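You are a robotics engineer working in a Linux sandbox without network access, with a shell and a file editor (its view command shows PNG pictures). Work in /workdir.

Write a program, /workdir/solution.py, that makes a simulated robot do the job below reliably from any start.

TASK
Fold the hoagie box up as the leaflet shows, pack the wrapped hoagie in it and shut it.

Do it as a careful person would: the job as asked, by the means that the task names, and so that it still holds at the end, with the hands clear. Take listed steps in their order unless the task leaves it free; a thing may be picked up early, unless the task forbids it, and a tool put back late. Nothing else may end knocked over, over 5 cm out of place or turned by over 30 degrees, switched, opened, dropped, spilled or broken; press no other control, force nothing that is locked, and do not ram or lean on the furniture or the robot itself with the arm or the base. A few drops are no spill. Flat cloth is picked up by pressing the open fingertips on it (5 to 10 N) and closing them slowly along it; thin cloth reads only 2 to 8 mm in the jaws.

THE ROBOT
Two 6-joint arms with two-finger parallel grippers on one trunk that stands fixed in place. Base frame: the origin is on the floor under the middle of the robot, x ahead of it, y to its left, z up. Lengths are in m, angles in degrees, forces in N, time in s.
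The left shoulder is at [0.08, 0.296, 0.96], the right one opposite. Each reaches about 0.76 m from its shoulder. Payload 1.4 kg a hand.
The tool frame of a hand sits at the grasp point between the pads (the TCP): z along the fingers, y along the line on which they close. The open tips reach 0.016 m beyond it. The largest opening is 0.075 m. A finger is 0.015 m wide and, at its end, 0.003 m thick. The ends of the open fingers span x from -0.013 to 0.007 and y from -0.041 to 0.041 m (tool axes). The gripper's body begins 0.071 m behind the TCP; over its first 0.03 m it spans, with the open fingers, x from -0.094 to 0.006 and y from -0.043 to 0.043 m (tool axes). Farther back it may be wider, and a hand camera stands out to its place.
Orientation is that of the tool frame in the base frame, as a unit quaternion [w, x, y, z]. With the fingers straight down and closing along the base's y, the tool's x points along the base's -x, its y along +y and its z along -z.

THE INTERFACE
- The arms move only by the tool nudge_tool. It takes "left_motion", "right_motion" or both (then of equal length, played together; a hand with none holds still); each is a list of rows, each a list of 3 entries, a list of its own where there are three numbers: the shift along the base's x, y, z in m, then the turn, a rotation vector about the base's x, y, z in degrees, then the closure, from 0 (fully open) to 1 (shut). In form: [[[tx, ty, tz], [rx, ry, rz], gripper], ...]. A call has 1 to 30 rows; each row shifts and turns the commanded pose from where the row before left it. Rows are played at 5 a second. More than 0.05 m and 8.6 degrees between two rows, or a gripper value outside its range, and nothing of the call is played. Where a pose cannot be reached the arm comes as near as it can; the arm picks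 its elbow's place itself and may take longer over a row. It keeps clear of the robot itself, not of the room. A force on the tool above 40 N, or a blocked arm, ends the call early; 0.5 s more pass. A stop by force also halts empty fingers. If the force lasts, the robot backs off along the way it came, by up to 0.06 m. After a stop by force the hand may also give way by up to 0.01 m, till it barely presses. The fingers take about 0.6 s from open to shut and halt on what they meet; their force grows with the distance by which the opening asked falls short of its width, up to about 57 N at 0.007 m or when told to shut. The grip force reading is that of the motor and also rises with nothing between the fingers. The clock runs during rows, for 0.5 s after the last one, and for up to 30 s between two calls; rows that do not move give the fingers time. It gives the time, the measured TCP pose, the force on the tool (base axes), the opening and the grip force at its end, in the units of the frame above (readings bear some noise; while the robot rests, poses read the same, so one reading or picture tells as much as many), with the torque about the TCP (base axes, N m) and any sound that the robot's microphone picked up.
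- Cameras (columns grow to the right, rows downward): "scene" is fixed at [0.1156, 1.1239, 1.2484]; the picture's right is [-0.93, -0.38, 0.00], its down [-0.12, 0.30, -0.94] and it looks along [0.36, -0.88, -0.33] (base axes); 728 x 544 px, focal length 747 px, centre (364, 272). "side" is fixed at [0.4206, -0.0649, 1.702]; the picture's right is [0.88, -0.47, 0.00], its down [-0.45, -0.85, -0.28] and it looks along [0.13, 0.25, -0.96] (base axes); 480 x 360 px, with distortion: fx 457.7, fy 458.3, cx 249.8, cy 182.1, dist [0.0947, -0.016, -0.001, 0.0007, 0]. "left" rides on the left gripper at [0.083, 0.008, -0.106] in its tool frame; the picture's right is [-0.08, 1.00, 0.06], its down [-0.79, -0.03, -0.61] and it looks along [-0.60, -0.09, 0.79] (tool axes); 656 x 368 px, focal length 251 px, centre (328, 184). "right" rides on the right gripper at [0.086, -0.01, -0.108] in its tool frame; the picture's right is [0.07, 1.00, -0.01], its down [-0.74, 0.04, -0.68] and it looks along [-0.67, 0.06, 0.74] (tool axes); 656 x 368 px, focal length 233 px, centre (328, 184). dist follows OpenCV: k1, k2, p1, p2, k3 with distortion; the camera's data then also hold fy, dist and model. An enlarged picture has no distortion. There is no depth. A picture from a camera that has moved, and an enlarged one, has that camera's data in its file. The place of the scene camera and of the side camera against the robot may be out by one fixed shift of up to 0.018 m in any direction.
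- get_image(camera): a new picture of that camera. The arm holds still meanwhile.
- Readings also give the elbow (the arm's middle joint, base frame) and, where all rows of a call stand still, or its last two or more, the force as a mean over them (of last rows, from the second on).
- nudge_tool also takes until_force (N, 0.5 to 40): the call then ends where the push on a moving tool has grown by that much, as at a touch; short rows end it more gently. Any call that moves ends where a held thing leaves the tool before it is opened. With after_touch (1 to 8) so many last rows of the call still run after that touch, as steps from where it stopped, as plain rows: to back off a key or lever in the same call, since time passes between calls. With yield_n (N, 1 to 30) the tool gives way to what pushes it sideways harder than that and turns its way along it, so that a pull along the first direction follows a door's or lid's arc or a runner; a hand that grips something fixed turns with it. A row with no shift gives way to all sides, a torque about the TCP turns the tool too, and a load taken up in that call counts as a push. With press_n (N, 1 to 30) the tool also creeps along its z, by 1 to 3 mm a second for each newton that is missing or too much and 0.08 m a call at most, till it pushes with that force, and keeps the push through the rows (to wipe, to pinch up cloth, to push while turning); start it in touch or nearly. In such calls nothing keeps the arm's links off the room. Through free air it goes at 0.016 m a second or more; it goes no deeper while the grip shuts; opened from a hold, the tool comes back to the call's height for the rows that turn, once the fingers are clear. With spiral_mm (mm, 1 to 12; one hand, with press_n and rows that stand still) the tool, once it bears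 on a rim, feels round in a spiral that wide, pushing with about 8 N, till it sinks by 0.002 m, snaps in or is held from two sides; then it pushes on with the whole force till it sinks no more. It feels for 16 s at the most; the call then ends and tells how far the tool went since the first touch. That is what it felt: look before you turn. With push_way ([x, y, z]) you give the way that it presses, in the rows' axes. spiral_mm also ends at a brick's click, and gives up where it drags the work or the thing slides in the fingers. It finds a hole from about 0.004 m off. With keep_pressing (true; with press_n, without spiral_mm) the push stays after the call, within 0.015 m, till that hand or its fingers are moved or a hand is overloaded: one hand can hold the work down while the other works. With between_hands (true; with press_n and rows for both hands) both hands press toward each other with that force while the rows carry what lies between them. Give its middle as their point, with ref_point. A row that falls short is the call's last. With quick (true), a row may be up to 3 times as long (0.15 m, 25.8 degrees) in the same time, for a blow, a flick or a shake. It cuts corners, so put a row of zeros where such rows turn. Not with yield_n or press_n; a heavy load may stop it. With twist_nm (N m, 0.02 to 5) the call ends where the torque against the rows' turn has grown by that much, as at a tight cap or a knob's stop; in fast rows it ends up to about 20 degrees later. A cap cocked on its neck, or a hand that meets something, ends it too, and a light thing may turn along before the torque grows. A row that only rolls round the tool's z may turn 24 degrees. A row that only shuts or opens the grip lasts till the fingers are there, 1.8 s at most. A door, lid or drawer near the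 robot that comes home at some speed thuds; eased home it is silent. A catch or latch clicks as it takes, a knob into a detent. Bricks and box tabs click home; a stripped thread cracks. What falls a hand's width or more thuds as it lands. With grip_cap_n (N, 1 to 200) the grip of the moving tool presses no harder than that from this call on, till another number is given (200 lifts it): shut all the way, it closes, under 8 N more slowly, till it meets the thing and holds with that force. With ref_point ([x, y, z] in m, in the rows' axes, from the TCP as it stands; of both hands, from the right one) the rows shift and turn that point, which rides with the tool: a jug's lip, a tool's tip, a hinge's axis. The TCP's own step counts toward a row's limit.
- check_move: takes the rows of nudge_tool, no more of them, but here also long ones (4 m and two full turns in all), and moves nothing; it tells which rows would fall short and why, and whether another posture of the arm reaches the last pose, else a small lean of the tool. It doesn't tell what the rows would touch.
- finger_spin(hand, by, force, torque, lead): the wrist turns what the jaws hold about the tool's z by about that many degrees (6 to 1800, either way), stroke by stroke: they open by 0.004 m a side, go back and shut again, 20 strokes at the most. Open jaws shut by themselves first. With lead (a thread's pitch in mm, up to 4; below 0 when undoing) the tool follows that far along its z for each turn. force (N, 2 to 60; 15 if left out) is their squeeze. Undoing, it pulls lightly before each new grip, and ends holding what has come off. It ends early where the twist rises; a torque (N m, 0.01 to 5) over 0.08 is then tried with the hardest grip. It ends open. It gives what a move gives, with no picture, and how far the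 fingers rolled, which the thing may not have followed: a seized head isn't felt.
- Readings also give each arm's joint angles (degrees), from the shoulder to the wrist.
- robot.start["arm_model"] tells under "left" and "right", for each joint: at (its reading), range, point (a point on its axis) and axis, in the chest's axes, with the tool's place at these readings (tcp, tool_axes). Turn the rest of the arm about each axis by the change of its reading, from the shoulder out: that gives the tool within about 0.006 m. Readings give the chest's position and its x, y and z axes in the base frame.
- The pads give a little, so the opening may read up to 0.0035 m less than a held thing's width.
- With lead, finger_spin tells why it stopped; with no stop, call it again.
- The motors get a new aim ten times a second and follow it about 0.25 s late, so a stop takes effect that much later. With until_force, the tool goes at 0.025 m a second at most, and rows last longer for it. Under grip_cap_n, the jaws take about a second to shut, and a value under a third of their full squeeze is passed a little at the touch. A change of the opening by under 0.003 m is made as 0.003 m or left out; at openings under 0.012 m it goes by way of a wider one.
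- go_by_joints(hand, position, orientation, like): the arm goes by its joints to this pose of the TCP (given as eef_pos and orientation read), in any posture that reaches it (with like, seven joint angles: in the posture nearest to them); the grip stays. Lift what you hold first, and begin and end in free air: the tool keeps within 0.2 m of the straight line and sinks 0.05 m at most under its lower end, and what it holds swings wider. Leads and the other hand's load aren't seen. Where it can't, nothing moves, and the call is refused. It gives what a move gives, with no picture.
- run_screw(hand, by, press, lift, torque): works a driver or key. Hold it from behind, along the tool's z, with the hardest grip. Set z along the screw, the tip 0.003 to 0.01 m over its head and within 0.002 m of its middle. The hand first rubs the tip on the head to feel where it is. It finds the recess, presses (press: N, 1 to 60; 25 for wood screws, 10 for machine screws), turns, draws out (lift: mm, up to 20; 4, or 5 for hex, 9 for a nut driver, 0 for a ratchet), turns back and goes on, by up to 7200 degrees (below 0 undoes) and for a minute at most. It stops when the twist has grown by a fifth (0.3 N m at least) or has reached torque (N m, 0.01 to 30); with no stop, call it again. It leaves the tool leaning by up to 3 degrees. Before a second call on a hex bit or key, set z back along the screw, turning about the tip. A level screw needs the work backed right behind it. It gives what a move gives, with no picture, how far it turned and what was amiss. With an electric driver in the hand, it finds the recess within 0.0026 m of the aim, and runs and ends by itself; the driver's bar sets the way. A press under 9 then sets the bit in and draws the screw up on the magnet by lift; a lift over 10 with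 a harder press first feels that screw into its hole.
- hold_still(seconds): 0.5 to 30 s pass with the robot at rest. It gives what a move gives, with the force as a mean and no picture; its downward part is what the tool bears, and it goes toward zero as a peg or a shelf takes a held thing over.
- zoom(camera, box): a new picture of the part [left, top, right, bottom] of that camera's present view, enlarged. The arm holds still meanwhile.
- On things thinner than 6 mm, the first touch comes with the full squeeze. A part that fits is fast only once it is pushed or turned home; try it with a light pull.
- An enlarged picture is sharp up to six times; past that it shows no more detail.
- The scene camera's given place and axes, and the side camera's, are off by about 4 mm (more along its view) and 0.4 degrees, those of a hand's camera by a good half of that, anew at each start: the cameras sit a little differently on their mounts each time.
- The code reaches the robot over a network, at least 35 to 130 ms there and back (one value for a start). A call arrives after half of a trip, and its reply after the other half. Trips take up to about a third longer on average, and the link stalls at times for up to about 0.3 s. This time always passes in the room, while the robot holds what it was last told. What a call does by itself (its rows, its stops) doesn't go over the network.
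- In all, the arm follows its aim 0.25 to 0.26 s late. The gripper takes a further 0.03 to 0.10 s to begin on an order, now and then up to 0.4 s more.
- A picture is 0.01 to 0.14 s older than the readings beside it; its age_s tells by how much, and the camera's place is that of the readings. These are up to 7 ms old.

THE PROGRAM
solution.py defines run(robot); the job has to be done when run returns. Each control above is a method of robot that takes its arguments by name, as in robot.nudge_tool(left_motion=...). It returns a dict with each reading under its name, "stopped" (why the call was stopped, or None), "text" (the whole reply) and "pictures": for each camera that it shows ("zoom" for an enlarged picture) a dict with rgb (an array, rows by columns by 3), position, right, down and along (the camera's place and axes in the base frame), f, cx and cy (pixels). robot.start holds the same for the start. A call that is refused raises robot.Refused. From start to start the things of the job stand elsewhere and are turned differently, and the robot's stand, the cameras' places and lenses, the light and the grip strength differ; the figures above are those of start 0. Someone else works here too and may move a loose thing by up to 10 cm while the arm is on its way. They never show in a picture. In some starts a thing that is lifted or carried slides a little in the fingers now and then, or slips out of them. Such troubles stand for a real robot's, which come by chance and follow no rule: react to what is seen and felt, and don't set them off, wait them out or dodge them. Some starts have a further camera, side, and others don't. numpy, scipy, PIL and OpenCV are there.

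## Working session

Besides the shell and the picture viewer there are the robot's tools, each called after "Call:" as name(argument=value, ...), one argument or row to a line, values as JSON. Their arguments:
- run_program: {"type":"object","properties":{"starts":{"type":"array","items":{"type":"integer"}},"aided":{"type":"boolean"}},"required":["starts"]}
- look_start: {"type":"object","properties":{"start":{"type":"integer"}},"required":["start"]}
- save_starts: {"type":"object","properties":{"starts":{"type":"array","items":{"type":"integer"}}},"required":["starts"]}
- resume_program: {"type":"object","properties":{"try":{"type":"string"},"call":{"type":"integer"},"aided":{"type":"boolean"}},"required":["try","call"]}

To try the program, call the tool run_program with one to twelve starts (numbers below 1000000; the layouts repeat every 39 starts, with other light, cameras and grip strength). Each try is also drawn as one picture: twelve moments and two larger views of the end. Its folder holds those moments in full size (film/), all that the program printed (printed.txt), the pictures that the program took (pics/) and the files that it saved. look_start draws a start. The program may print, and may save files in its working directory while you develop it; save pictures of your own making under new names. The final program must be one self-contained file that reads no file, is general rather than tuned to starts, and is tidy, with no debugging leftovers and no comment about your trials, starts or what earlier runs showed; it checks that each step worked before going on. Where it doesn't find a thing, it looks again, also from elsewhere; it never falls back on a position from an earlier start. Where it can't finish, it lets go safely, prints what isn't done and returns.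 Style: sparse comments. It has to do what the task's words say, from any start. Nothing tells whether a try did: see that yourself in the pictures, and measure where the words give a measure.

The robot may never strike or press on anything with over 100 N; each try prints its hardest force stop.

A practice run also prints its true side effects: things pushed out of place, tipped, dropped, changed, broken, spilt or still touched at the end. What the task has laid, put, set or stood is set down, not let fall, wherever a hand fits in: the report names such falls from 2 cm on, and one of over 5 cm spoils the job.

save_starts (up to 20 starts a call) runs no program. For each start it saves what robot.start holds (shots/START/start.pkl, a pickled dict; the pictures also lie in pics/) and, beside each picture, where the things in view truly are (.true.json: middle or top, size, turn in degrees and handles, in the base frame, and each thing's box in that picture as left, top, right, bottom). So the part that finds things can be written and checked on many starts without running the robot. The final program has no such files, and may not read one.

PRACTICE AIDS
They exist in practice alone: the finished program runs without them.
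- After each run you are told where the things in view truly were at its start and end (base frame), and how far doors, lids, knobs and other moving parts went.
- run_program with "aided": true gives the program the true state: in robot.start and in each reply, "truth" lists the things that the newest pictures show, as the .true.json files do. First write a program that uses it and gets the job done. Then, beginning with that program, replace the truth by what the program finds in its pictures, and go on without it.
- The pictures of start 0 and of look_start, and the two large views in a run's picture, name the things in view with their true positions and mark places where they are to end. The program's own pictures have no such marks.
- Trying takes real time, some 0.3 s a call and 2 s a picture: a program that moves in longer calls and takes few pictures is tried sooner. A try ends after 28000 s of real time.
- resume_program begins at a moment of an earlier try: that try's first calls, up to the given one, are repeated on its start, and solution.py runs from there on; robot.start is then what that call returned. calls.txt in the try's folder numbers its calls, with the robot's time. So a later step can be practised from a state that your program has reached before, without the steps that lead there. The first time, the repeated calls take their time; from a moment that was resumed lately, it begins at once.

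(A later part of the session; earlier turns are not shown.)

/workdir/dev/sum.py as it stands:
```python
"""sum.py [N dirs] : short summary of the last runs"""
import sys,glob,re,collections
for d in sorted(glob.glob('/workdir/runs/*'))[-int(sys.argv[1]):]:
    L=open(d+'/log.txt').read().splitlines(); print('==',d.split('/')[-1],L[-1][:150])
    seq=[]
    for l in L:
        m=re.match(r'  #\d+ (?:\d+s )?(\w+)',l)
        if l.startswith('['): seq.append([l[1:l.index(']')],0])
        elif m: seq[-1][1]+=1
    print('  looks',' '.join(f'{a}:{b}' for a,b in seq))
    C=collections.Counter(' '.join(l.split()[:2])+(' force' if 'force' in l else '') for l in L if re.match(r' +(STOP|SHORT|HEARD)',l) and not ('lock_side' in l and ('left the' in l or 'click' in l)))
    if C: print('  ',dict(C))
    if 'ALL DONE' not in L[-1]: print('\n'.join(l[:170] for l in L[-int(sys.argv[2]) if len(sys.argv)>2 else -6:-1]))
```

Call:
run_program(
  starts=[68,77,47,54,57,69,51,61],
  aided=true,
)

```text
start 68: the program ran to its end; ended at 1793 s after 1298 calls; force stops 0; side effects: hoagie box front is still touched; picture: runs/091_start68/film.png
truly, at the start (base frame, m): hoagie box middle [0.303, 0.204, 0.745], turned -89.0 degrees; wrapped hoagie middle [0.553, -0.054, 0.766], turned 15.0 degrees; hoagie box inside top [0.307, 0.204, 0.746], turned -89.0 degrees; hoagie box left outer wall middle [0.3, 0.35, 0.745], turned to -0.0 degrees (shut 90.0, open 0.0); hoagie box left front ear middle [0.219, 0.337, 0.745], turned to -0.0 degrees (shut 90.0, open 0.0); hoagie box front wall middle [0.221, 0.202, 0.745], turned to -0.0 degrees (shut 90.0, open 0.0); hoagie box left wall top middle [0.299, 0.384, 0.745], turned to 0.0 degrees (shut 90.0, open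 0.0); hoagie box left back ear middle [0.382, 0.341, 0.745], turned to 0.0 degrees (shut 90.0, open 0.0); hoagie box back wall middle [0.387, 0.206, 0.745], turned to -0.0 degrees (shut 90.0, open 0.0); hoagie box left inner wall middle [0.299, 0.417, 0.745], turned to 0.0 degrees (shut 90.0, open 0.0); hoagie box left lid wing middle [0.465, 0.334, 0.745], turned to 0.0 degrees (shut 90.0, open 0.0); hoagie box lid middle [0.468, 0.207, 0.745], turned to -0.0 degrees (shut 90.0, open 0.0); hoagie box right front ear middle [0.225, 0.066, 0.745], turned to -0.0 degrees (shut 90.0, open 0.0); hoagie box right outer wall middle [0.307, 0.057, 0.745], turned to 0.0 degrees (shut 90.0, open 0.0); hoagie box right back ear middle [0.388, 0.07, 0.745], turned to 0.0 degrees (shut 90.0, open 0.0); hoagie box right wall top middle [0.308, 0.023, 0.745], turned to 0.0 degrees (shut 90.0, open 0.0)
truly, at the end (base frame, m): hoagie box middle [0.403, 0.008, 0.745], turned -89.0 degrees; wrapped hoagie middle [0.625, -0.189, 0.766], turned 9.0 degrees; hoagie box inside top [0.407, 0.008, 0.746], turned -89.0 degrees; hoagie box front wall middle [0.349, 0.007, 0.775], turned to 87.1 degrees (shut 90.0, open 0.0); hoagie box right front ear middle [0.373, -0.108, 0.775], turned to 82.3 degrees (shut 90.0, open 0.0); hoagie box left wall top middle [0.401, 0.162, 0.796], turned to 23.7 degrees (shut 90.0, open 0.0); hoagie box left inner wall middle [0.401, 0.136, 0.813], turned to 78.2 degrees (shut 90.0, open 0.0); hoagie box right back ear middle [0.436, -0.108, 0.775], turned to 81.7 degrees (shut 90.0, open 0.0); hoagie box back wall middle [0.457, 0.008, 0.776], turned to 87.1 degrees (shut 90.0, open 0.0); hoagie box right outer wall middle [0.405, -0.139, 0.745], turned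 to 0.6 degrees (shut 90.0, open 0.0); hoagie box left lid wing middle [0.47, 0.135, 0.855], turned to 2.2 degrees (shut 90.0, open 0.0); hoagie box left outer wall middle [0.401, 0.142, 0.769], turned to 51.9 degrees (shut 90.0, open 0.0); hoagie box lid middle [0.472, 0.008, 0.855], turned to -13.0 degrees (shut 90.0, open 0.0); hoagie box left front ear middle [0.37, 0.122, 0.775], turned to 84.3 degrees (shut 90.0, open 0.0); hoagie box right wall top middle [0.405, -0.173, 0.746], turned to 0.0 degrees (shut 90.0, open 0.0); hoagie box right lid wing middle [0.474, -0.118, 0.855], turned to -0.0 degrees (shut 90.0, open 0.0)
truly, parts that move: hoagie box left outer wall turns from 90 (shut) to 0 (open) degrees: -0 at the start, -7.9 to 91.1 on the way, 51.9 at the end; hoagie box left front ear turns from 90 (shut) to 0 (open) degrees: -0 at the start, -0 to 151.8 on the way, 84.3 at the end; hoagie box front wall turns from 90 (shut) to 0 (open) degrees: -0 at the start, -5.7 to 106.9 on the way, 87.1 at the end; hoagie box left wall top turns from 90 (shut) to 0 (open) degrees: 0 at the start, -10.2 to 87.4 on the way, 23.7 at the end; hoagie box left back ear turns from 90 (shut) to 0 (open) degrees: 0 at the start, -76.9 to 138.3 on the way, 85 at the end; hoagie box back wall turns from 90 (shut) to 0 (open) degrees: -0 at the start, -0.3 to 160.6 on the way, 87.1 at the end; hoagie box left inner wall turns from 90 (shut) to 0 (open) degrees: 0 at the start, 0 to 133.1 on the way, 78.2 at the end; hoagie box left lid wing turns from 90 (shut) to 0 (open) degrees: 0 at the start, -12.6 to 50.7 on the way, 2.2 at the end

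start 77: the program ran to its end; ended at 703 s after 546 calls; force stops 0; side effects: none; picture: runs/091_start77/film.png
truly, at the start (base frame, m): hoagie box middle [0.337, 0.125, 0.749], turned -107.0 degrees; wrapped hoagie middle [0.497, -0.157, 0.77], turned -9.0 degrees; hoagie box inside top [0.341, 0.124, 0.751], turned -107.0 degrees; hoagie box front wall middle [0.258, 0.149, 0.749], turned to -0.0 degrees (shut 90.0, open 0.0); hoagie box left front ear middle [0.298, 0.278, 0.749], turned to -0.0 degrees (shut 90.0, open 0.0); hoagie box left outer wall middle [0.379, 0.265, 0.749], turned to -0.0 degrees (shut 90.0, open 0.0); hoagie box back wall middle [0.417, 0.101, 0.749], turned to -0.0 degrees (shut 90.0, open 0.0); hoagie box right front ear middle [0.22, 0.019, 0.749], turned to -0.0 degrees (shut 90.0, open 0.0); hoagie box left wall top middle [0.389, 0.298, 0.749], turned to 0.0 degrees (shut 90.0, open 0.0); hoagie box left back ear middle [0.454, 0.231, 0.749], turned to 0.0 degrees (shut 90.0, open 0.0); hoagie box right outer wall middle [0.295, -0.015, 0.749], turned to 0.0 degrees (shut 90.0, open 0.0); hoagie box left inner wall middle [0.398, 0.33, 0.749], turned to 0.0 degrees (shut 90.0, open 0.0); hoagie box right back ear middle [0.376, -0.028, 0.749], turned to 0.0 degrees (shut 90.0, open 0.0); hoagie box right wall top middle [0.285, -0.048, 0.749], turned to 0.0 degrees (shut 90.0, open 0.0); hoagie box lid middle [0.495, 0.078, 0.749], turned to -0.0 degrees (shut 90.0, open 0.0); hoagie box right inner wall middle [0.276, -0.08, 0.749], turned to 0.0 degrees (shut 90.0, open 0.0)
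truly, at the end (base frame, m): hoagie box middle [0.392, 0.002, 0.749], turned -90.0 degrees; wrapped hoagie middle [0.388, 0.0, 0.773], turned 88.0 degrees; hoagie box inside top [0.396, 0.002, 0.751], turned -90.0 degrees; hoagie box right wall top middle [0.391, -0.111, 0.811], turned to 80.6 degrees (shut 90.0, open 0.0); hoagie box left wall top middle [0.393, 0.115, 0.811], turned to 78.3 degrees (shut 90.0, open 0.0); hoagie box right outer wall middle [0.391, -0.114, 0.78], turned to 89.6 degrees (shut 90.0, open 0.0); hoagie box right front ear middle [0.361, -0.11, 0.779], turned to 89.5 degrees (shut 90.0, open 0.0); hoagie box left outer wall middle [0.393, 0.118, 0.78], turned to 89.7 degrees (shut 90.0, open 0.0); hoagie box left front ear middle [0.363, 0.115, 0.779], turned to 89.5 degrees (shut 90.0, open 0.0); hoagie box right inner wall middle [0.391, -0.107, 0.781], turned to 98.6 degrees (shut 90.0, open 0.0); hoagie box right lid wing middle [0.392, -0.1, 0.786], turned to 96.3 degrees (shut 90.0, open 0.0); hoagie box left inner wall middle [0.393, 0.111, 0.782], turned to 100.9 degrees (shut 90.0, open 0.0); hoagie box left lid wing middle [0.394, 0.103, 0.786], turned to 98.8 degrees (shut 90.0, open 0.0); hoagie box right back ear middle [0.42, -0.111, 0.778], turned to 89.5 degrees (shut 90.0, open 0.0); hoagie box left back ear middle [0.422, 0.115, 0.778], turned to 89.5 degrees (shut 90.0, open 0.0); hoagie box lid middle [0.392, 0.002, 0.808], turned to 91.5 degrees (shut 90.0, open 0.0)
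truly, parts that move: hoagie box front wall turns from 90 (shut) to 0 (open) degrees: -0 at the start, -5.1 to 106.7 on the way, 89.3 at the end; hoagie box left front ear turns from 90 (shut) to 0 (open) degrees: -0 at the start, -0 to 147.7 on the way, 89.5 at the end; hoagie box left outer wall turns from 90 (shut) to 0 (open) degrees: -0 at the start, -5.4 to 90.4 on the way, 89.7 at the end; hoagie box back wall turns from 90 (shut) to 0 (open) degrees: -0 at the start, -0.4 to 160.8 on the way, 91.1 at the end; hoagie box right front ear turns from 90 (shut) to 0 (open) degrees: -0 at the start, -0 to 154.2 on the way, 89.5 at the end; hoagie box left wall top turns from 90 (shut) to 0 (open) degrees: 0 at the start, -0.6 to 90 on the way, 78.3 at the end; hoagie box left back ear turns from 90 (shut) to 0 (open) degrees: 0 at the start, -76.9 to 141.6 on the way, 89.5 at the end; hoagie box right outer wall turns from 90 (shut) to 0 (open) degrees: 0 at the start, -2.8 to 90.2 on the way, 89.6 at the end

start 47: the program ran to its end; ended at 716 s after 534 calls; force stops 0; side effects: none; picture: runs/091_start47/film.png
truly, at the start (base frame, m): hoagie box middle [0.441, 0.307, 0.736], turned -125.0 degrees; wrapped hoagie middle [0.677, 0.005, 0.757], turned -2.0 degrees; hoagie box inside top [0.445, 0.304, 0.737], turned -125.0 degrees; hoagie box front wall middle [0.374, 0.355, 0.736], turned to -0.0 degrees (shut 90.0, open 0.0); hoagie box left front ear middle [0.453, 0.464, 0.736], turned to -0.0 degrees (shut 90.0, open 0.0); hoagie box right front ear middle [0.297, 0.243, 0.736], turned to -0.0 degrees (shut 90.0, open 0.0); hoagie box left outer wall middle [0.526, 0.426, 0.736], turned to -0.0 degrees (shut 90.0, open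 0.0); hoagie box right outer wall middle [0.357, 0.187, 0.736], turned to -0.0 degrees (shut 90.0, open 0.0); hoagie box back wall middle [0.509, 0.259, 0.736], turned to -0.0 degrees (shut 90.0, open 0.0); hoagie box left wall top middle [0.545, 0.454, 0.736], turned to 0.0 degrees (shut 90.0, open 0.0); hoagie box right wall top middle [0.337, 0.159, 0.736], turned to 0.0 degrees (shut 90.0, open 0.0); hoagie box left back ear middle [0.586, 0.37, 0.736], turned to 0.0 degrees (shut 90.0, open 0.0); hoagie box left inner wall middle [0.565, 0.481, 0.736], turned to 0.0 degrees (shut 90.0, open 0.0); hoagie box right back ear middle [0.43, 0.149, 0.736], turned to 0.0 degrees (shut 90.0, open 0.0); hoagie box right inner wall middle [0.318, 0.132, 0.736], turned to 0.0 degrees (shut 90.0, open 0.0); hoagie box lid middle [0.576, 0.212, 0.736], turned to -0.0 degrees (shut 90.0, open 0.0)
truly, at the end (base frame, m): hoagie box middle [0.392, 0.0, 0.736], turned -89.0 degrees; wrapped hoagie middle [0.395, 0.007, 0.76], turned 90.0 degrees; hoagie box inside top [0.396, 0.0, 0.737], turned -89.0 degrees; hoagie box right wall top middle [0.395, -0.113, 0.798], turned to 80.4 degrees (shut 90.0, open 0.0); hoagie box left wall top middle [0.39, 0.113, 0.797], turned to 80.9 degrees (shut 90.0, open 0.0); hoagie box right outer wall middle [0.395, -0.116, 0.767], turned to 89.6 degrees (shut 90.0, open 0.0); hoagie box right front ear middle [0.365, -0.113, 0.765], turned to 89.5 degrees (shut 90.0, open 0.0); hoagie box left outer wall middle [0.39, 0.116, 0.767], turned to 89.6 degrees (shut 90.0, open 0.0); hoagie box left front ear middle [0.36, 0.112, 0.765], turned to 89.5 degrees (shut 90.0, open 0.0); hoagie box right inner wall middle [0.395, -0.109, 0.768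], turned to 98.8 degrees (shut 90.0, open 0.0); hoagie box left inner wall middle [0.39, 0.109, 0.768], turned to 98.3 degrees (shut 90.0, open 0.0); hoagie box right lid wing middle [0.396, -0.102, 0.772], turned to 95.4 degrees (shut 90.0, open 0.0); hoagie box left lid wing middle [0.391, 0.103, 0.772], turned to 94.6 degrees (shut 90.0, open 0.0); hoagie box right back ear middle [0.424, -0.112, 0.765], turned to 89.5 degrees (shut 90.0, open 0.0); hoagie box left back ear middle [0.419, 0.113, 0.765], turned to 89.5 degrees (shut 90.0, open 0.0); hoagie box lid middle [0.393, 0.0, 0.795], turned to 91.5 degrees (shut 90.0, open 0.0)
truly, parts that move: hoagie box front wall turns from 90 (shut) to 0 (open) degrees: -0 at the start, -6.9 to 109.1 on the way, 89.3 at the end; hoagie box left front ear turns from 90 (shut) to 0 (open) degrees: -0 at the start, -0 to 145.5 on the way, 89.5 at the end; hoagie box right front ear turns from 90 (shut) to 0 (open) degrees: -0 at the start, -0 to 145.2 on the way, 89.5 at the end; hoagie box left outer wall turns from 90 (shut) to 0 (open) degrees: -0 at the start, -7 to 90.3 on the way, 89.6 at the end; hoagie box right outer wall turns from 90 (shut) to 0 (open) degrees: -0 at the start, -2.7 to 90.1 on the way, 89.6 at the end; hoagie box back wall turns from 90 (shut) to 0 (open) degrees: -0 at the start, -0.4 to 158.4 on the way, 91.1 at the end; hoagie box left wall top turns from 90 (shut) to 0 (open) degrees: 0 at the start, -0.2 to 97.8 on the way, 80.9 at the end; hoagie box right wall top turns from 90 (shut) to 0 (open) degrees: 0 at the start, -4 to 97.8 on the way, 80.4 at the end

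start 54: the program ran to its end; ended at 765 s after 573 calls; force stops 0; side effects: none; picture: runs/091_start54/film.png
truly, at the start (base frame, m): hoagie box middle [0.48, 0.209, 0.745], turned -72.0 degrees; wrapped hoagie middle [0.723, -0.003, 0.766], turned -5.0 degrees; hoagie box inside top [0.484, 0.21, 0.747], turned -72.0 degrees; hoagie box left front ear middle [0.361, 0.313, 0.745], turned to -0.0 degrees (shut 90.0, open 0.0); hoagie box front wall middle [0.401, 0.184, 0.745], turned to -0.0 degrees (shut 90.0, open 0.0); hoagie box left outer wall middle [0.435, 0.348, 0.745], turned to -0.0 degrees (shut 90.0, open 0.0); hoagie box left wall top middle [0.425, 0.381, 0.745], turned to 0.0 degrees (shut 90.0, open 0.0); hoagie box left inner wall middle [0.415, 0.412, 0.745], turned to 0.0 degrees (shut 90.0, open 0.0); hoagie box right front ear middle [0.444, 0.055, 0.745], turned to -0.0 degrees (shut 90.0, open 0.0); hoagie box left back ear middle [0.516, 0.363, 0.745], turned to 0.0 degrees (shut 90.0, open 0.0); hoagie box back wall middle [0.559, 0.234, 0.745], turned to -0.0 degrees (shut 90.0, open 0.0); hoagie box right outer wall middle [0.525, 0.069, 0.745], turned to -0.0 degrees (shut 90.0, open 0.0); hoagie box right wall top middle [0.535, 0.037, 0.745], turned to 0.0 degrees (shut 90.0, open 0.0); hoagie box right back ear middle [0.599, 0.105, 0.745], turned to 0.0 degrees (shut 90.0, open 0.0); hoagie box left lid wing middle [0.598, 0.38, 0.745], turned to 0.0 degrees (shut 90.0, open 0.0); hoagie box lid middle [0.637, 0.259, 0.745], turned to -0.0 degrees (shut 90.0, open 0.0)
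truly, at the end (base frame, m): hoagie box middle [0.423, 0.006, 0.745], turned -81.0 degrees; wrapped hoagie middle [0.426, 0.006, 0.769], turned 95.0 degrees; hoagie box inside top [0.427, 0.006, 0.747], turned -81.0 degrees; hoagie box right wall top middle [0.44, -0.106, 0.807], turned to 79.0 degrees (shut 90.0, open 0.0); hoagie box left wall top middle [0.406, 0.117, 0.807], turned to 80.8 degrees (shut 90.0, open 0.0); hoagie box right front ear middle [0.411, -0.11, 0.774], turned to 89.5 degrees (shut 90.0, open 0.0); hoagie box right outer wall middle [0.441, -0.109, 0.776], turned to 89.6 degrees (shut 90.0, open 0.0); hoagie box right inner wall middle [0.44, -0.102, 0.777], turned to 100.2 degrees (shut 90.0, open 0.0); hoagie box right lid wing middle [0.44, -0.095, 0.782], turned to 96.1 degrees (shut 90.0, open 0.0); hoagie box left front ear middle [0.377, 0.113, 0.774], turned to 89.5 degrees (shut 90.0, open 0.0); hoagie box left outer wall middle [0.406, 0.12, 0.776], turned to 89.6 degrees (shut 90.0, open 0.0); hoagie box left inner wall middle [0.407, 0.113, 0.777], turned to 98.4 degrees (shut 90.0, open 0.0); hoagie box left lid wing middle [0.409, 0.108, 0.782], turned to 93.6 degrees (shut 90.0, open 0.0); hoagie box right back ear middle [0.469, -0.101, 0.774], turned to 89.5 degrees (shut 90.0, open 0.0); hoagie box left back ear middle [0.435, 0.121, 0.774], turned to 89.5 degrees (shut 90.0, open 0.0); hoagie box lid middle [0.424, 0.006, 0.804], turned to 91.3 degrees (shut 90.0, open 0.0)
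truly, parts that move: hoagie box left front ear turns from 90 (shut) to 0 (open) degrees: -0 at the start, -0 to 147.9 on the way, 89.5 at the end; hoagie box front wall turns from 90 (shut) to 0 (open) degrees: -0 at the start, -7.5 to 108.1 on the way, 89.3 at the end; hoagie box left outer wall turns from 90 (shut) to 0 (open) degrees: -0 at the start, -5.7 to 90.3 on the way, 89.6 at the end; hoagie box left wall top turns from 90 (shut) to 0 (open) degrees: 0 at the start, -1.1 to 84.1 on the way, 80.8 at the end; hoagie box left inner wall turns from 90 (shut) to 0 (open) degrees: 0 at the start, 0 to 108.2 on the way, 98.4 at the end; hoagie box right front ear turns from 90 (shut) to 0 (open) degrees: -0 at the start, -0 to 144.1 on the way, 89.5 at the end; hoagie box left back ear turns from 90 (shut) to 0 (open) degrees: 0 at the start, -75.8 to 148.2 on the way, 89.5 at the end; hoagie box back wall turns from 90 (shut) to 0 (open) degrees: -0 at the start, -1.7 to 160.3 on the way, 91.1 at the end

start 57: the program ran to its end; ended at 697 s after 531 calls; force stops 0; side effects: none; picture: runs/091_start57/film.png
truly, at the start (base frame, m): hoagie box middle [0.434, 0.173, 0.748], turned -81.0 degrees; wrapped hoagie middle [0.689, -0.021, 0.769], turned 2.0 degrees; hoagie box inside top [0.438, 0.174, 0.749], turned -81.0 degrees; hoagie box left front ear middle [0.333, 0.294, 0.748], turned to -0.0 degrees (shut 90.0, open 0.0); hoagie box left outer wall middle [0.411, 0.318, 0.748], turned to 0.0 degrees (shut 90.0, open 0.0); hoagie box left wall top middle [0.406, 0.351, 0.748], turned to 0.0 degrees (shut 90.0, open 0.0); hoagie box front wall middle [0.353, 0.16, 0.748], turned to -0.0 degrees (shut 90.0, open 0.0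); hoagie box left inner wall middle [0.401, 0.384, 0.748], turned to 0.0 degrees (shut 90.0, open 0.0); hoagie box left back ear middle [0.494, 0.32, 0.748], turned to 0.0 degrees (shut 90.0, open 0.0); hoagie box back wall middle [0.517, 0.186, 0.748], turned to -0.0 degrees (shut 90.0, open 0.0); hoagie box left lid wing middle [0.577, 0.324, 0.748], turned to 0.0 degrees (shut 90.0, open 0.0); hoagie box right front ear middle [0.375, 0.027, 0.748], turned to -0.0 degrees (shut 90.0, open 0.0); hoagie box lid middle [0.597, 0.199, 0.748], turned to -0.0 degrees (shut 90.0, open 0.0); hoagie box right outer wall middle [0.457, 0.029, 0.748], turned to 0.0 degrees (shut 90.0, open 0.0); hoagie box right back ear middle [0.536, 0.052, 0.748], turned to 0.0 degrees (shut 90.0, open 0.0); hoagie box right wall top middle [0.463, -0.005, 0.748], turned to 0.0 degrees (shut 90.0, open 0.0)
truly, at the end (base frame, m): hoagie box middle [0.408, 0.008, 0.748], turned -80.0 degrees; wrapped hoagie middle [0.423, 0.017, 0.772], turned 95.0 degrees; hoagie box inside top [0.412, 0.009, 0.749], turned -80.0 degrees; hoagie box right wall top middle [0.428, -0.103, 0.81], turned to 80.2 degrees (shut 90.0, open 0.0); hoagie box left wall top middle [0.389, 0.119, 0.81], turned to 80.3 degrees (shut 90.0, open 0.0); hoagie box right front ear middle [0.398, -0.108, 0.777], turned to 89.5 degrees (shut 90.0, open 0.0); hoagie box right outer wall middle [0.428, -0.106, 0.779], turned to 89.6 degrees (shut 90.0, open 0.0); hoagie box right inner wall middle [0.427, -0.099, 0.78], turned to 99.0 degrees (shut 90.0, open 0.0); hoagie box left outer wall middle [0.388, 0.122, 0.779], turned to 89.6 degrees (shut 90.0, open 0.0); hoagie box left front ear middle [0.359, 0.114, 0.777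], turned to 89.5 degrees (shut 90.0, open 0.0); hoagie box right lid wing middle [0.427, -0.093, 0.784], turned to 95.1 degrees (shut 90.0, open 0.0); hoagie box left inner wall middle [0.389, 0.115, 0.78], turned to 99.0 degrees (shut 90.0, open 0.0); hoagie box left lid wing middle [0.392, 0.109, 0.784], turned to 94.9 degrees (shut 90.0, open 0.0); hoagie box right back ear middle [0.456, -0.098, 0.777], turned to 89.5 degrees (shut 90.0, open 0.0); hoagie box left back ear middle [0.417, 0.124, 0.777], turned to 89.5 degrees (shut 90.0, open 0.0); hoagie box lid middle [0.409, 0.008, 0.807], turned to 91.4 degrees (shut 90.0, open 0.0)
truly, parts that move: hoagie box left front ear turns from 90 (shut) to 0 (open) degrees: -0 at the start, -0 to 142.9 on the way, 89.5 at the end; hoagie box left outer wall turns from 90 (shut) to 0 (open) degrees: 0 at the start, -5.3 to 90.3 on the way, 89.6 at the end; hoagie box left wall top turns from 90 (shut) to 0 (open) degrees: 0 at the start, -3.4 to 98 on the way, 80.3 at the end; hoagie box front wall turns from 90 (shut) to 0 (open) degrees: -0 at the start, -6.3 to 107.6 on the way, 89.3 at the end; hoagie box left inner wall turns from 90 (shut) to 0 (open) degrees: 0 at the start, 0 to 109.9 on the way, 99 at the end; hoagie box left back ear turns from 90 (shut) to 0 (open) degrees: 0 at the start, -77.3 to 149.8 on the way, 89.5 at the end; hoagie box back wall turns from 90 (shut) to 0 (open) degrees: -0 at the start, -0.6 to 160.7 on the way, 91.2 at the end; hoagie box left lid wing turns from 90 (shut) to 0 (open) degrees: 0 at the start, -12.8 to 163.4 on the way, 94.9 at the end

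start 69: the program ran to its end; ended at 728 s after 536 calls; force stops 0; side effects: none; picture: runs/091_start69/film.png
truly, at the start (base frame, m): hoagie box middle [0.409, 0.04, 0.739], turned -99.0 degrees; wrapped hoagie middle [0.602, -0.192, 0.76], turned -12.0 degrees; hoagie box inside top [0.413, 0.04, 0.74], turned -99.0 degrees; hoagie box left front ear middle [0.35, 0.187, 0.739], turned to -0.0 degrees (shut 90.0, open 0.0); hoagie box front wall middle [0.327, 0.053, 0.739], turned to -0.0 degrees (shut 90.0, open 0.0); hoagie box left outer wall middle [0.432, 0.185, 0.739], turned to -0.0 degrees (shut 90.0, open 0.0); hoagie box left wall top middle [0.438, 0.218, 0.739], turned to 0.0 degrees (shut 90.0, open 0.0); hoagie box left inner wall middle [0.443, 0.251, 0.739], turned to 0.0 degrees (shut 90.0, open 0.0); hoagie box left back ear middle [0.511, 0.161, 0.739], turned to 0.0 degrees (shut 90.0, open 0.0); hoagie box back wall middle [0.491, 0.027, 0.739], turned to -0.0 degrees (shut 90.0, open 0.0); hoagie box right front ear middle [0.307, -0.081, 0.739], turned to -0.0 degrees (shut 90.0, open 0.0); hoagie box right outer wall middle [0.386, -0.104, 0.739], turned to 0.0 degrees (shut 90.0, open 0.0); hoagie box right wall top middle [0.381, -0.138, 0.739], turned to 0.0 degrees (shut 90.0, open 0.0); hoagie box left lid wing middle [0.592, 0.139, 0.739], turned to 0.0 degrees (shut 90.0, open 0.0); hoagie box right back ear middle [0.468, -0.106, 0.739], turned to 0.0 degrees (shut 90.0, open 0.0); hoagie box lid middle [0.572, 0.014, 0.739], turned to -0.0 degrees (shut 90.0, open 0.0)
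truly, at the end (base frame, m): hoagie box middle [0.381, 0.008, 0.739], turned -81.0 degrees; wrapped hoagie middle [0.385, 0.013, 0.763], turned 97.0 degrees; hoagie box inside top [0.385, 0.009, 0.74], turned -81.0 degrees; hoagie box right wall top middle [0.399, -0.103, 0.8], turned to 80.3 degrees (shut 90.0, open 0.0); hoagie box left wall top middle [0.364, 0.119, 0.8], turned to 80.2 degrees (shut 90.0, open 0.0); hoagie box right outer wall middle [0.4, -0.107, 0.77], turned to 89.6 degrees (shut 90.0, open 0.0); hoagie box right front ear middle [0.37, -0.108, 0.768], turned to 89.5 degrees (shut 90.0, open 0.0); hoagie box left outer wall middle [0.363, 0.122, 0.77], turned to 89.6 degrees (shut 90.0, open 0.0); hoagie box right inner wall middle [0.398, -0.1, 0.771], turned to 98.9 degrees (shut 90.0, open 0.0); hoagie box left front ear middle [0.334, 0.114, 0.768], turned to 89.5 degrees (shut 90.0, open 0.0); hoagie box right lid wing middle [0.399, -0.093, 0.775], turned to 95.7 degrees (shut 90.0, open 0.0); hoagie box left inner wall middle [0.364, 0.115, 0.771], turned to 99.0 degrees (shut 90.0, open 0.0); hoagie box left lid wing middle [0.366, 0.109, 0.775], turned to 95.5 degrees (shut 90.0, open 0.0); hoagie box right back ear middle [0.428, -0.099, 0.767], turned to 89.5 degrees (shut 90.0, open 0.0); hoagie box left back ear middle [0.392, 0.124, 0.767], turned to 89.5 degrees (shut 90.0, open 0.0); hoagie box lid middle [0.382, 0.008, 0.798], turned to 91.3 degrees (shut 90.0, open 0.0)
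truly, parts that move: hoagie box left front ear turns from 90 (shut) to 0 (open) degrees: -0 at the start, -0 to 145.6 on the way, 89.5 at the end; hoagie box front wall turns from 90 (shut) to 0 (open) degrees: -0 at the start, -6.4 to 108.9 on the way, 89.3 at the end; hoagie box left outer wall turns from 90 (shut) to 0 (open) degrees: -0 at the start, -6 to 90.1 on the way, 89.6 at the end; hoagie box left wall top turns from 90 (shut) to 0 (open) degrees: 0 at the start, -2.5 to 88.8 on the way, 80.2 at the end; hoagie box left inner wall turns from 90 (shut) to 0 (open) degrees: 0 at the start, 0 to 110.7 on the way, 99 at the end; hoagie box left back ear turns from 90 (shut) to 0 (open) degrees: 0 at the start, -76.7 to 147.3 on the way, 89.5 at the end; hoagie box back wall turns from 90 (shut) to 0 (open) degrees: -0 at the start, -0.5 to 160.5 on the way, 91.1 at the end; hoagie box right front ear turns from 90 (shut) to 0 (open) degrees: -0 at the start, -0 to 150.8 on the way, 89.5 at the end

start 51: the program ran to its end; ended at 698 s after 545 calls; force stops 0; side effects: none; picture: runs/091_start51/film.png
truly, at the start (base frame, m): hoagie box middle [0.344, 0.046, 0.736], turned -77.0 degrees; wrapped hoagie middle [0.515, -0.209, 0.757], turned 11.0 degrees; hoagie box inside top [0.348, 0.047, 0.738], turned -77.0 degrees; hoagie box right inner wall middle [0.391, -0.162, 0.736], turned to 0.0 degrees (shut 90.0, open 0.0); hoagie box left back ear middle [0.393, 0.197, 0.736], turned to 0.0 degrees (shut 90.0, open 0.0); hoagie box right wall top middle [0.384, -0.129, 0.736], turned to 0.0 degrees (shut 90.0, open 0.0); hoagie box left outer wall middle [0.311, 0.189, 0.736], turned to -0.0 degrees (shut 90.0, open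 0.0); hoagie box right outer wall middle [0.376, -0.096, 0.736], turned to 0.0 degrees (shut 90.0, open 0.0); hoagie box left wall top middle [0.304, 0.222, 0.736], turned to 0.0 degrees (shut 90.0, open 0.0); hoagie box right front ear middle [0.294, -0.104, 0.736], turned to -0.0 degrees (shut 90.0, open 0.0); hoagie box back wall middle [0.425, 0.065, 0.736], turned to -0.0 degrees (shut 90.0, open 0.0); hoagie box left inner wall middle [0.296, 0.255, 0.736], turned to 0.0 degrees (shut 90.0, open 0.0); hoagie box left lid wing middle [0.476, 0.207, 0.736], turned to 0.0 degrees (shut 90.0, open 0.0); hoagie box left front ear middle [0.234, 0.16, 0.736], turned to -0.0 degrees (shut 90.0, open 0.0); hoagie box right back ear middle [0.454, -0.067, 0.736], turned to 0.0 degrees (shut 90.0, open 0.0); hoagie box lid middle [0.504, 0.083, 0.736], turned to -0.0 degrees (shut 90.0, open 0.0)
truly, at the end (base frame, m): hoagie box middle [0.371, 0.004, 0.736], turned -87.0 degrees; wrapped hoagie middle [0.369, 0.004, 0.76], turned 92.0 degrees; hoagie box inside top [0.375, 0.004, 0.738], turned -87.0 degrees; hoagie box left wall top middle [0.364, 0.117, 0.798], turned to 82.1 degrees (shut 90.0, open 0.0); hoagie box right wall top middle [0.377, -0.108, 0.798], turned to 80.5 degrees (shut 90.0, open 0.0); hoagie box left outer wall middle [0.364, 0.12, 0.767], turned to 89.6 degrees (shut 90.0, open 0.0); hoagie box right outer wall middle [0.377, -0.112, 0.767], turned to 89.6 degrees (shut 90.0, open 0.0); hoagie box left front ear middle [0.334, 0.115, 0.766], turned to 89.5 degrees (shut 90.0, open 0.0); hoagie box left inner wall middle [0.364, 0.113, 0.768], turned to 97.2 degrees (shut 90.0, open 0.0); hoagie box right inner wall middle [0.377, -0.105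, 0.768], turned to 98.7 degrees (shut 90.0, open 0.0); hoagie box right front ear middle [0.348, -0.11, 0.766], turned to 89.5 degrees (shut 90.0, open 0.0); hoagie box right lid wing middle [0.378, -0.098, 0.773], turned to 96.3 degrees (shut 90.0, open 0.0); hoagie box left back ear middle [0.393, 0.118, 0.765], turned to 89.5 degrees (shut 90.0, open 0.0); hoagie box right back ear middle [0.406, -0.107, 0.765], turned to 89.5 degrees (shut 90.0, open 0.0); hoagie box lid middle [0.371, 0.004, 0.795], turned to 91.5 degrees (shut 90.0, open 0.0); hoagie box front wall middle [0.318, 0.001, 0.767], turned to 89.3 degrees (shut 90.0, open 0.0)
truly, parts that move: hoagie box right inner wall turns from 90 (shut) to 0 (open) degrees: 0 at the start, 0 to 107.8 on the way, 98.7 at the end; hoagie box left back ear turns from 90 (shut) to 0 (open) degrees: 0 at the start, -76.9 to 147.9 on the way, 89.5 at the end; hoagie box right wall top turns from 90 (shut) to 0 (open) degrees: 0 at the start, -2.5 to 98.1 on the way, 80.5 at the end; hoagie box left outer wall turns from 90 (shut) to 0 (open) degrees: -0 at the start, -6.5 to 90.4 on the way, 89.6 at the end; hoagie box right outer wall turns from 90 (shut) to 0 (open) degrees: 0 at the start, -5.6 to 90.4 on the way, 89.6 at the end; hoagie box left wall top turns from 90 (shut) to 0 (open) degrees: 0 at the start, -0.4 to 85.4 on the way, 82.1 at the end; hoagie box right front ear turns from 90 (shut) to 0 (open) degrees: -0 at the start, -0 to 150.5 on the way, 89.5 at the end; hoagie box back wall turns from 90 (shut) to 0 (open) degrees: -0 at the start, -0.4 to 160.6 on the way, 91.1 at the end

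start 61: the program ran to its end; ended at 738 s after 540 calls; force stops 0; side effects: none; picture: runs/091_start61/film.png
truly, at the start (base frame, m): hoagie box middle [0.462, 0.051, 0.75], turned -89.0 degrees; wrapped hoagie middle [0.68, -0.133, 0.771], turned 28.0 degrees; hoagie box inside top [0.466, 0.051, 0.751], turned -89.0 degrees; hoagie box right front ear middle [0.382, -0.086, 0.75], turned to -0.0 degrees (shut 90.0, open 0.0); hoagie box right wall top middle [0.465, -0.13, 0.75], turned to 0.0 degrees (shut 90.0, open 0.0); hoagie box right outer wall middle [0.464, -0.096, 0.75], turned to 0.0 degrees (shut 90.0, open 0.0); hoagie box right inner wall middle [0.465, -0.163, 0.75], turned to 0.0 degrees (shut 90.0, open 0.0); hoagie box front wall middle [0.379, 0.049, 0.75], turned to -0.0 degrees (shut 90.0, open 0.0); hoagie box right back ear middle [0.546, -0.084, 0.75], turned to 0.0 degrees (shut 90.0, open 0.0); hoagie box left inner wall middle [0.459, 0.264, 0.75], turned to 0.0 degrees (shut 90.0, open 0.0); hoagie box back wall middle [0.545, 0.052, 0.75], turned to -0.0 degrees (shut 90.0, open 0.0); hoagie box left front ear middle [0.378, 0.185, 0.75], turned to -0.0 degrees (shut 90.0, open 0.0); hoagie box left wall top middle [0.459, 0.231, 0.75], turned to 0.0 degrees (shut 90.0, open 0.0); hoagie box right lid wing middle [0.628, -0.074, 0.75], turned to 0.0 degrees (shut 90.0, open 0.0); hoagie box left outer wall middle [0.46, 0.197, 0.75], turned to -0.0 degrees (shut 90.0, open 0.0)
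truly, at the end (base frame, m): hoagie box middle [0.4, -0.006, 0.75], turned -87.0 degrees; wrapped hoagie middle [0.4, 0.003, 0.774], turned 92.0 degrees; hoagie box inside top [0.404, -0.006, 0.751], turned -87.0 degrees; hoagie box left wall top middle [0.393, 0.107, 0.812], turned to 79.9 degrees (shut 90.0, open 0.0); hoagie box right wall top middle [0.406, -0.118, 0.812], turned to 81.0 degrees (shut 90.0, open 0.0); hoagie box left front ear middle [0.364, 0.105, 0.779], turned to 89.5 degrees (shut 90.0, open 0.0); hoagie box left outer wall middle [0.393, 0.11, 0.781], turned to 89.6 degrees (shut 90.0, open 0.0); hoagie box right outer wall middle [0.406, -0.122, 0.781], turned to 89.6 degrees (shut 90.0, open 0.0); hoagie box right front ear middle [0.377, -0.12, 0.779], turned to 89.5 degrees (shut 90.0, open 0.0); hoagie box left inner wall middle [0.394, 0.103, 0.782], turned to 99.4 degrees (shut 90.0, open 0.0); hoagie box right inner wall middle [0.406, -0.114, 0.782], turned to 98.2 degrees (shut 90.0, open 0.0); hoagie box left lid wing middle [0.395, 0.096, 0.787], turned to 95.5 degrees (shut 90.0, open 0.0); hoagie box right lid wing middle [0.407, -0.108, 0.786], turned to 96.2 degrees (shut 90.0, open 0.0); hoagie box left back ear middle [0.422, 0.108, 0.779], turned to 89.5 degrees (shut 90.0, open 0.0); hoagie box right back ear middle [0.435, -0.117, 0.779], turned to 89.5 degrees (shut 90.0, open 0.0); hoagie box lid middle [0.4, -0.006, 0.809], turned to 91.5 degrees (shut 90.0, open 0.0)
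truly, parts that move: hoagie box right front ear turns from 90 (shut) to 0 (open) degrees: -0 at the start, -0 to 148 on the way, 89.5 at the end; hoagie box right wall top turns from 90 (shut) to 0 (open) degrees: 0 at the start, -1.4 to 91.6 on the way, 81 at the end; hoagie box right outer wall turns from 90 (shut) to 0 (open) degrees: 0 at the start, -4.7 to 90.4 on the way, 89.6 at the end; hoagie box right inner wall turns from 90 (shut) to 0 (open) degrees: 0 at the start, 0 to 109.6 on the way, 98.2 at the end; hoagie box front wall turns from 90 (shut) to 0 (open) degrees: -0 at the start, -6.7 to 107.3 on the way, 89.3 at the end; hoagie box right back ear turns from 90 (shut) to 0 (open) degrees: 0 at the start, -77.4 to 144.8 on the way, 89.5 at the end; hoagie box left inner wall turns from 90 (shut) to 0 (open) degrees: 0 at the start, 0 to 109.5 on the way, 99.4 at the end; hoagie box back wall turns from 90 (shut) to 0 (open) degrees: -0 at the start, -0.5 to 160.8 on the way, 91.1 at the end
```

```bash
cd /workdir && python dev/sum.py 8 3 | cut -c1-220; sed -n '1,/^\[8\]/p' runs/091_start68/log.txt | grep -E "ERR|^\[|SHORT|STOP" | cut -c1-170;  sed -n '/^\[8\]/,$p' runs/091_start68/log.txt | head -30 | cut -c1-170
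```

```text
== 091_start47 ALL DONE 716s
  looks 0:1 1:3 2:7 3:3 4:4 5:6 6:1 7:3 8:4 9:3 10:7 11:1 12:1 13:5
== 091_start51 ALL DONE 698s
  looks 0:1 1:3 2:8 3:3 4:4 5:5 6:1 7:4 8:5 9:3 10:6 11:1 12:1 13:5
== 091_start54 ALL DONE 765s
  looks 0:1 1:5 2:7 3:3 4:4 5:6 6:1 7:3 8:5 9:6 10:10 11:1 12:1 13:5
   {'STOP slide_hoagie:123': 1, 'STOP tuck_in:796': 1}
== 091_start57 ALL DONE 697s
  looks 0:1 1:4 2:7 3:3 4:4 5:5 6:1 7:4 8:4 9:5 10:6 11:1 12:1 13:5
   {'STOP tuck_in:796': 1}
== 091_start61 ALL DONE 738s
  looks 0:1 1:3 2:7 3:3 4:4 5:6 6:1 7:4 8:4 9:4 10:6 11:1 12:1 13:5
== 091_start68 FAILED [8] the left side wall did not click home 1793s
  looks 0:1 1:3 2:7 3:3 4:4 5:5 6:1 7:4 8:93
   {'STOP roll_side_wall:520': 2}
  #132 1793s lock_side_wall:549 T=23 lfe=84 lo=52 lt=24 li=78 ERR lt+19 li-16 rt-9
    RAISE fold_side_wall:566 the left side wall did not click home
== 091_start69 ALL DONE 728s
  looks 0:1 1:3 2:6 3:3 4:4 5:5 6:1 7:3 8:5 9:3 10:7 11:1 12:1 13:5
   {'STOP tuck_in:796': 1}
== 091_start77 ALL DONE 703s
  looks 0:1 1:3 2:8 3:3 4:4 5:6 6:1 7:3 8:4 9:4 10:5 11:1 12:1 13:5
   {'STOP tuck_in:796': 1}
[0] finding the box
[1] moving the hoagie aside
[2] folding the back wall
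[3] folding the front wall
[4] folding the left back ear
[5] folding the right back ear
[6] folding the right front ear
[7] folding the left front ear
[8] folding the left side wall
[8] folding the left side wall
  #40 353s start_side_wall:474 y=-1 z=17 roll=5 pit=8 yaw=2 F=84 lbe=75 ro=5
  #41 370s start_side_wall:487 z=-0 roll=0 pit=-0 F=88 lbe=78 lo=37 li=5 ro=1 ri=-3 ERR rt-7
  #42 381s right_back_wall:500 B=89 L=-11 T=3 lw=3 lo=21 ERR rt-7
    STOP lock_side_wall:532 stopped in row 2 (left hand): the held thing left the tool; the commanded p
  #43 406s lock_side_wall:539 B=85 lfe=89 lbe=89 lo=89 lt=65 li=98 ERR lt+7 rt-8
  #44 430s lock_side_wall:549 lfe=84 lo=46 lt=43 li=64 ERR rt-8
    STOP lock_side_wall:532 stopped in row 2 (left hand): the held thing left the tool; the commanded p
  #45 453s lock_side_wall:539 B=91 lfe=89 lo=89 lt=53 li=112 ERR lo-14 lt+17 li-11 rt-8
  #46 466s lock_side_wall:539  ERR lo-14 lt+17 li-11 rt-8
  #47 480s lock_side_wall:539 y=1 ERR lo-7 lt+19 li-12 rt-8
    STOP lock_side_wall:532 stopped in row 1 (left hand): the held thing left the tool; the commanded p
  #48 496s lock_side_wall:539 ri=-5 ERR lt+19 li-11 rt-9
  #49 499s lock_side_wall:549 T=-2 lfe=85 lo=52 lt=28 li=70 ERR lt+13 li-11 ro+7 rt-9
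    STOP lock_side_wall:532 stopped in row 2 (left hand): the held thing left the tool; the commanded p
    STOP lock_side_wall:532 stopped in row 1 (left hand): the held thing left the tool; the commanded p
  #50 522s lock_side_wall:539 lfe=89 lo=89 lt=49 li=114 ERR lo-14 lt+20 li-14 ro+7 rt-9
    STOP lock_side_wall:533 stopped in row 3 (left hand): the held thing left the tool; the commanded p
  #51 540s lock_side_wall:539  ERR lo-8 lt+20 li-15 ro+8 rt-9
    STOP lock_side_wall:533 stopped in row 6 (left hand): the held thing left the tool; the commanded p
  #52 557s lock_side_wall:539  ERR lfe-7 lo-7 lt+20 li-15 ro+8 rt-9
    STOP lock_side_wall:533 stopped in row 3 (left hand): the held thing left the tool; the commanded p
  #53 574s lock_side_wall:539  ERR lfe-7 lt+20 li-15 ro+8 rt-10
  #54 578s lock_side_wall:549 lfe=85 lo=52 lt=24 li=72 ERR lt+16 li-13 ro+8 rt-10
    STOP roll_side_wall:520 stopped in row 17 (left hand): the held thing left the tool; the commanded 
    STOP lock_side_wall:532 stopped in row 2 (left hand): the held thing left the tool; the commanded p
    STOP lock_side_wall:532 stopped in row 3 (left hand): the held thing left the tool; the commanded p
  #55 604s lock_side_wall:539 y=4 lfe=89 lo=89 lt=49 li=115 ERR lo-14 lt+20 li-15 ro+8 rt-10
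    STOP lock_side_wall:533 stopped in row 3 (left hand): the held thing left the tool; the commanded p
  #56 620s lock_side_wall:539  ERR lfe-7 lo-8 lt+21 li-15 ro+8 rt-10
```

```bash
cd /workdir && cat dev/tr.py; python dev/tr.py 091_68 378 470 l lo lt li lbe lfe B F | cut -c1-200
```

```text
"""tr.py RUN t0 t1 [l|r|lr] keys: fingertips in box axes after each call; key X gives the box's true place"""
import sys; A=sys.argv[1:]; sys.argv=sys.argv[:1]; sys.path.insert(0,'/workdir/dev')
from lk import *
T=pickle.load(open(f"/workdir/runs/{A[0].replace('_','_start')}/trace.pkl",'rb')); keys=A[4].split(',') if len(A)>4 else []
for step,w,r,mean,table in T:
    if float(A[1])<=r['t']<=float(A[2]):
        g=Rig.__new__(Rig); g.mean,g.table,g.reading,g.gap=mean,table,r,{1:0,-1:0}; tr={t['name'].replace('hoagie box ',''):t for t in r.get('truth',[])}
        b=tr.get('hoagie box'); X=[np.r_[np.array(b['centre'])*1000,b['yaw']+90,b.get('tilt',0)]] if b and 'X' in keys else []
        print(f"{r['t']:.0f} {w.split(':')[-1]}",*[f"{g.at(s).p} g{g.opening(s):.0f}" for s in HAND if HAND[s][0] in A[3]],*[f"{v[1]}={tr[v[0]]['now']:.0f}" for v in TN.values() if v[1] in keys and v[0] in tr],*X)
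381 499 [-25 199 128] g0 lo=21
384 514 [-18 222 11] g0 lo=21
388 515 [-17 116 107] g0 lo=84
390 516 [-19 112 23] g32 lo=89
392 532 [-18 112 25] g10 lo=90
394 532 [-19 113 25] g9 lo=90
396 533 [-20 112 22] g9 lo=90
397 533 [-20 113 21] g9 lo=90
398 534 [-19 112 23] g9 lo=90
400 535 [-14 112 24] g9 lo=90
402 536 [-16 111 22] g9 lo=90
403 536 [-15 112 21] g9 lo=90
406 538 [-12 113 20] g40 lo=89
408 542 [-18 118 79] g40 lo=54
409 545 [-15 112 74] g3 lo=52
412 546 [-17 110 66] g3 lo=52
413 547 [-15 112 81] g3 lo=51
414 545 [-14 107 77] g3 lo=51
415 545 [-14 107 74] g3 lo=51
419 546 [-18 104 65] g3 lo=53
420 547 [-15 106 82] g3 lo=51
421 545 [-14 112 77] g3 lo=48
422 545 [-15 113 74] g3 lo=48
426 546 [-21 111 64] g3 lo=47
428 547 [-14 115 84] g3 lo=46
430 548 [-25 202 130] g0 lo=46
434 519 [-22 145 57] g74 lo=46
438 520 [-13 93 40] g46 lo=91
439 532 [-19 110 23] g9 lo=90
441 532 [-15 110 26] g9 lo=90
444 533 [-15 110 14] g9 lo=90
444 533 [-15 111 13] g9 lo=90
445 534 [-15 109 14] g9 lo=90
447 535 [-14 110 23] g10 lo=90
450 536 [-18 111 10] g10 lo=90
450 536 [-18 111 8] g10 lo=90
453 538 [-13 114 20] g40 lo=89
455 532 [-16 109 22] g10 lo=90
457 533 [-19 110 9] g9 lo=90
458 533 [-19 111 9] g9 lo=90
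459 534 [-19 109 10] g9 lo=90
460 535 [-17 111 18] g9 lo=90
463 536 [-19 111 10] g9 lo=90
464 536 [-19 111 9] g9 lo=90
466 538 [-13 114 20] g40 lo=89
468 532 [-13 109 22] g10 lo=90
```

```bash
cd /workdir && cat src/a_geo.py | sed -n 1,135p
```

```text
"""Fold the hoagie box, pack the hoagie and shut the lid. Lengths are in mm, angles in degrees."""
import re
from collections import namedtuple
from contextlib import suppress
from itertools import product

import cv2
import numpy as np
from scipy.linalg import block_diag
from scipy.optimize import minimize
from scipy.spatial.transform import Rotation

UP = np.array([0, 0, 1.])
DOWN = np.diag([-1., 1, -1])
HAND = {1: 'left', -1: 'right'}


def vec(*a):
    return np.array(a, float)


def cs(a):
    return np.cos(np.radians(a)), np.sin(np.radians(a))


def unit(v):
    return v / np.maximum(np.linalg.norm(v, axis=-1, keepdims=True), 1e-9)


def rot(v):
    return cv2.Rodrigues(np.radians(np.asarray(v, float)))[0]


def rotvec(R):
    return np.degrees(Rotation.from_matrix(R).as_rotvec())


def Rx(a):
    return rot([a, 0, 0])


def Ry(a):
    return rot([0, a, 0])


def Rz(a):
    return rot([0, 0, a])


# ---------------------------------------------------------------- the box
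# Box axes: u toward the lid, v to the left, z up from the table.

def die_line():
    """Panel: parent, point on its crease, axis of the crease, outline in the flat blank."""
    def rect(u0, u1, v0, v1):
        return [(u0, v0), (u1, v0), (u1, v1), (u0, v1)]

    ear = [(55, 112.4), (111, 112.4), (111, 136), (94.5, 160.5), (55, 160.5)]
    wing = [(115, 104.8), (208, 104.8), (190, 156), (157, 156), (138, 146), (123, 128)]
    tuck = [(215.1, -100), (255, -100), (269.5, -85), (269.5, 85), (255, 100), (215.1, 100)]
    panels = {'base': (None, (0, 0), (0, 0), rect(-52.5, 52.5, -115.7, 115.7)),
              'front': ('base', (-52.5, 0), (0, 1), rect(-113.5, -52.5, -112.4, 112.4)),
              'back': ('base', (52.5, 0), (0, -1), rect(52.5, 113.6, -112.4, 112.4)),
              'lid': ('back', (113.6, 0), (0, -1), rect(113.6, 215.1, -104.8, 104.8)),
              'tuck': ('lid', (215.1, 0), (0, -1), tuck)}
    for s in HAND:
        for name, parent, v, outline in (
                ('front ear', 'front', 112.4, [(-u, v) for u, v in ear[::-1]]),
                ('back ear', 'back', 112.4, ear),
                ('wing', 'lid', 104.8, wing),
                ('outer', 'base', 115.7, rect(-53, 53, 115.7, 176.8)),
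                ('top', ('outer', s), 176.8, rect(-50, 50, 176.8, 183.5)),
                ('inner', ('top', s), 183.5, [(-50, 183.5), (50, 183.5), (47, 244), (-47, 244)])):
            panels[name, s] = (parent, (0, v * s), (s, 0), [(u, v * s) for u, v in outline[::s]])
    return panels


PANELS = die_line()
# The state of the box: position, roll, pitch, yaw, then the angle of every crease.
KEYS = ['x', 'y', 'z', 'roll', 'pitch', 'yaw'] + list(PANELS)[1:]
IX = {k: i for i, k in enumerate(KEYS)}
N_BOX = len(KEYS)


def lineage(name):
    return [name] + lineage(PANELS[name][0]) if name else []


CARRIED = np.array([[k in lineage(name) for k in KEYS[6:]] for name in PANELS])
CREASE_POINT = np.array([(*p[1], 1.5) for p in PANELS.values()])
CREASE_AXIS = np.array([(*p[2], 0.) for p in PANELS.values()])


def panel_frames(state):
    frames = {'base': (Rz(state[5]) @ Ry(state[4]) @ Rx(state[3]), state[:3])}
    for name, angle in zip(KEYS[6:], state[6:]):
        parent, point, axis, _ = PANELS[name]
        R, c = rot([axis[0] * angle, axis[1] * angle, 0]), vec(*point, 1.5)
        R0, t0 = frames[parent]
        frames[name] = R0 @ R, R0 @ (c - R @ c) + t0
    return tuple(map(np.array, zip(*frames.values())))


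def outline_tables():
    sides, marks = np.zeros((len(PANELS), 10, 3)), []
    sides[..., 2] = -1e3
    for k, (_, _, _, outline) in enumerate(PANELS.values()):
        corners = np.array(outline, float)
        for i, (a, b) in enumerate(zip(corners, np.roll(corners, -1, 0))):
            d, n = unit(b - a), int(np.linalg.norm(b - a) / 7)
            out = vec(d[1], -d[0])
            sides[k, i] = *out, -out @ a
            marks += [(k, *(a + (b - a) * (j + .5) / n), 1.5, *out, 0) for j in range(n)]
    marks = np.array(marks)
    return sides, marks[:, 0].astype(int), marks[:, 1:4], marks[:, 4:]


SIDES, MARK_PANEL, MARK_POINT, MARK_OUT = outline_tables()
GRID = np.array(list(product(range(-108, 270, 10), range(-240, 241, 10), [1.])))
DOT_PANEL, DOT = np.nonzero((SIDES @ GRID.T).max(1) < -3)


def cast(frames, eye, points):
    """Per panel and point, the share of the way from the eye at which the panel is met."""
    R, t = frames
    e = np.einsum('kij,ki->kj', R, eye - t)[:, None]
    d = (points - eye) @ R
    share = (1.5 - e[..., 2]) / np.where(abs(d[..., 2]) < 1e-6, 1e-6, d[..., 2])
    hit = e[..., :2] + share[..., None] * d[..., :2]
    inside = (hit @ SIDES[..., :2].transpose(0, 2, 1) + SIDES[:, None, :, 2]).max(-1) < 0
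    return np.where(inside & (share > 0), share, np.inf)


def place(frames, panel, points):
    return np.einsum('nij,nj->ni', frames[0][panel], points) + frames[1][panel]
```

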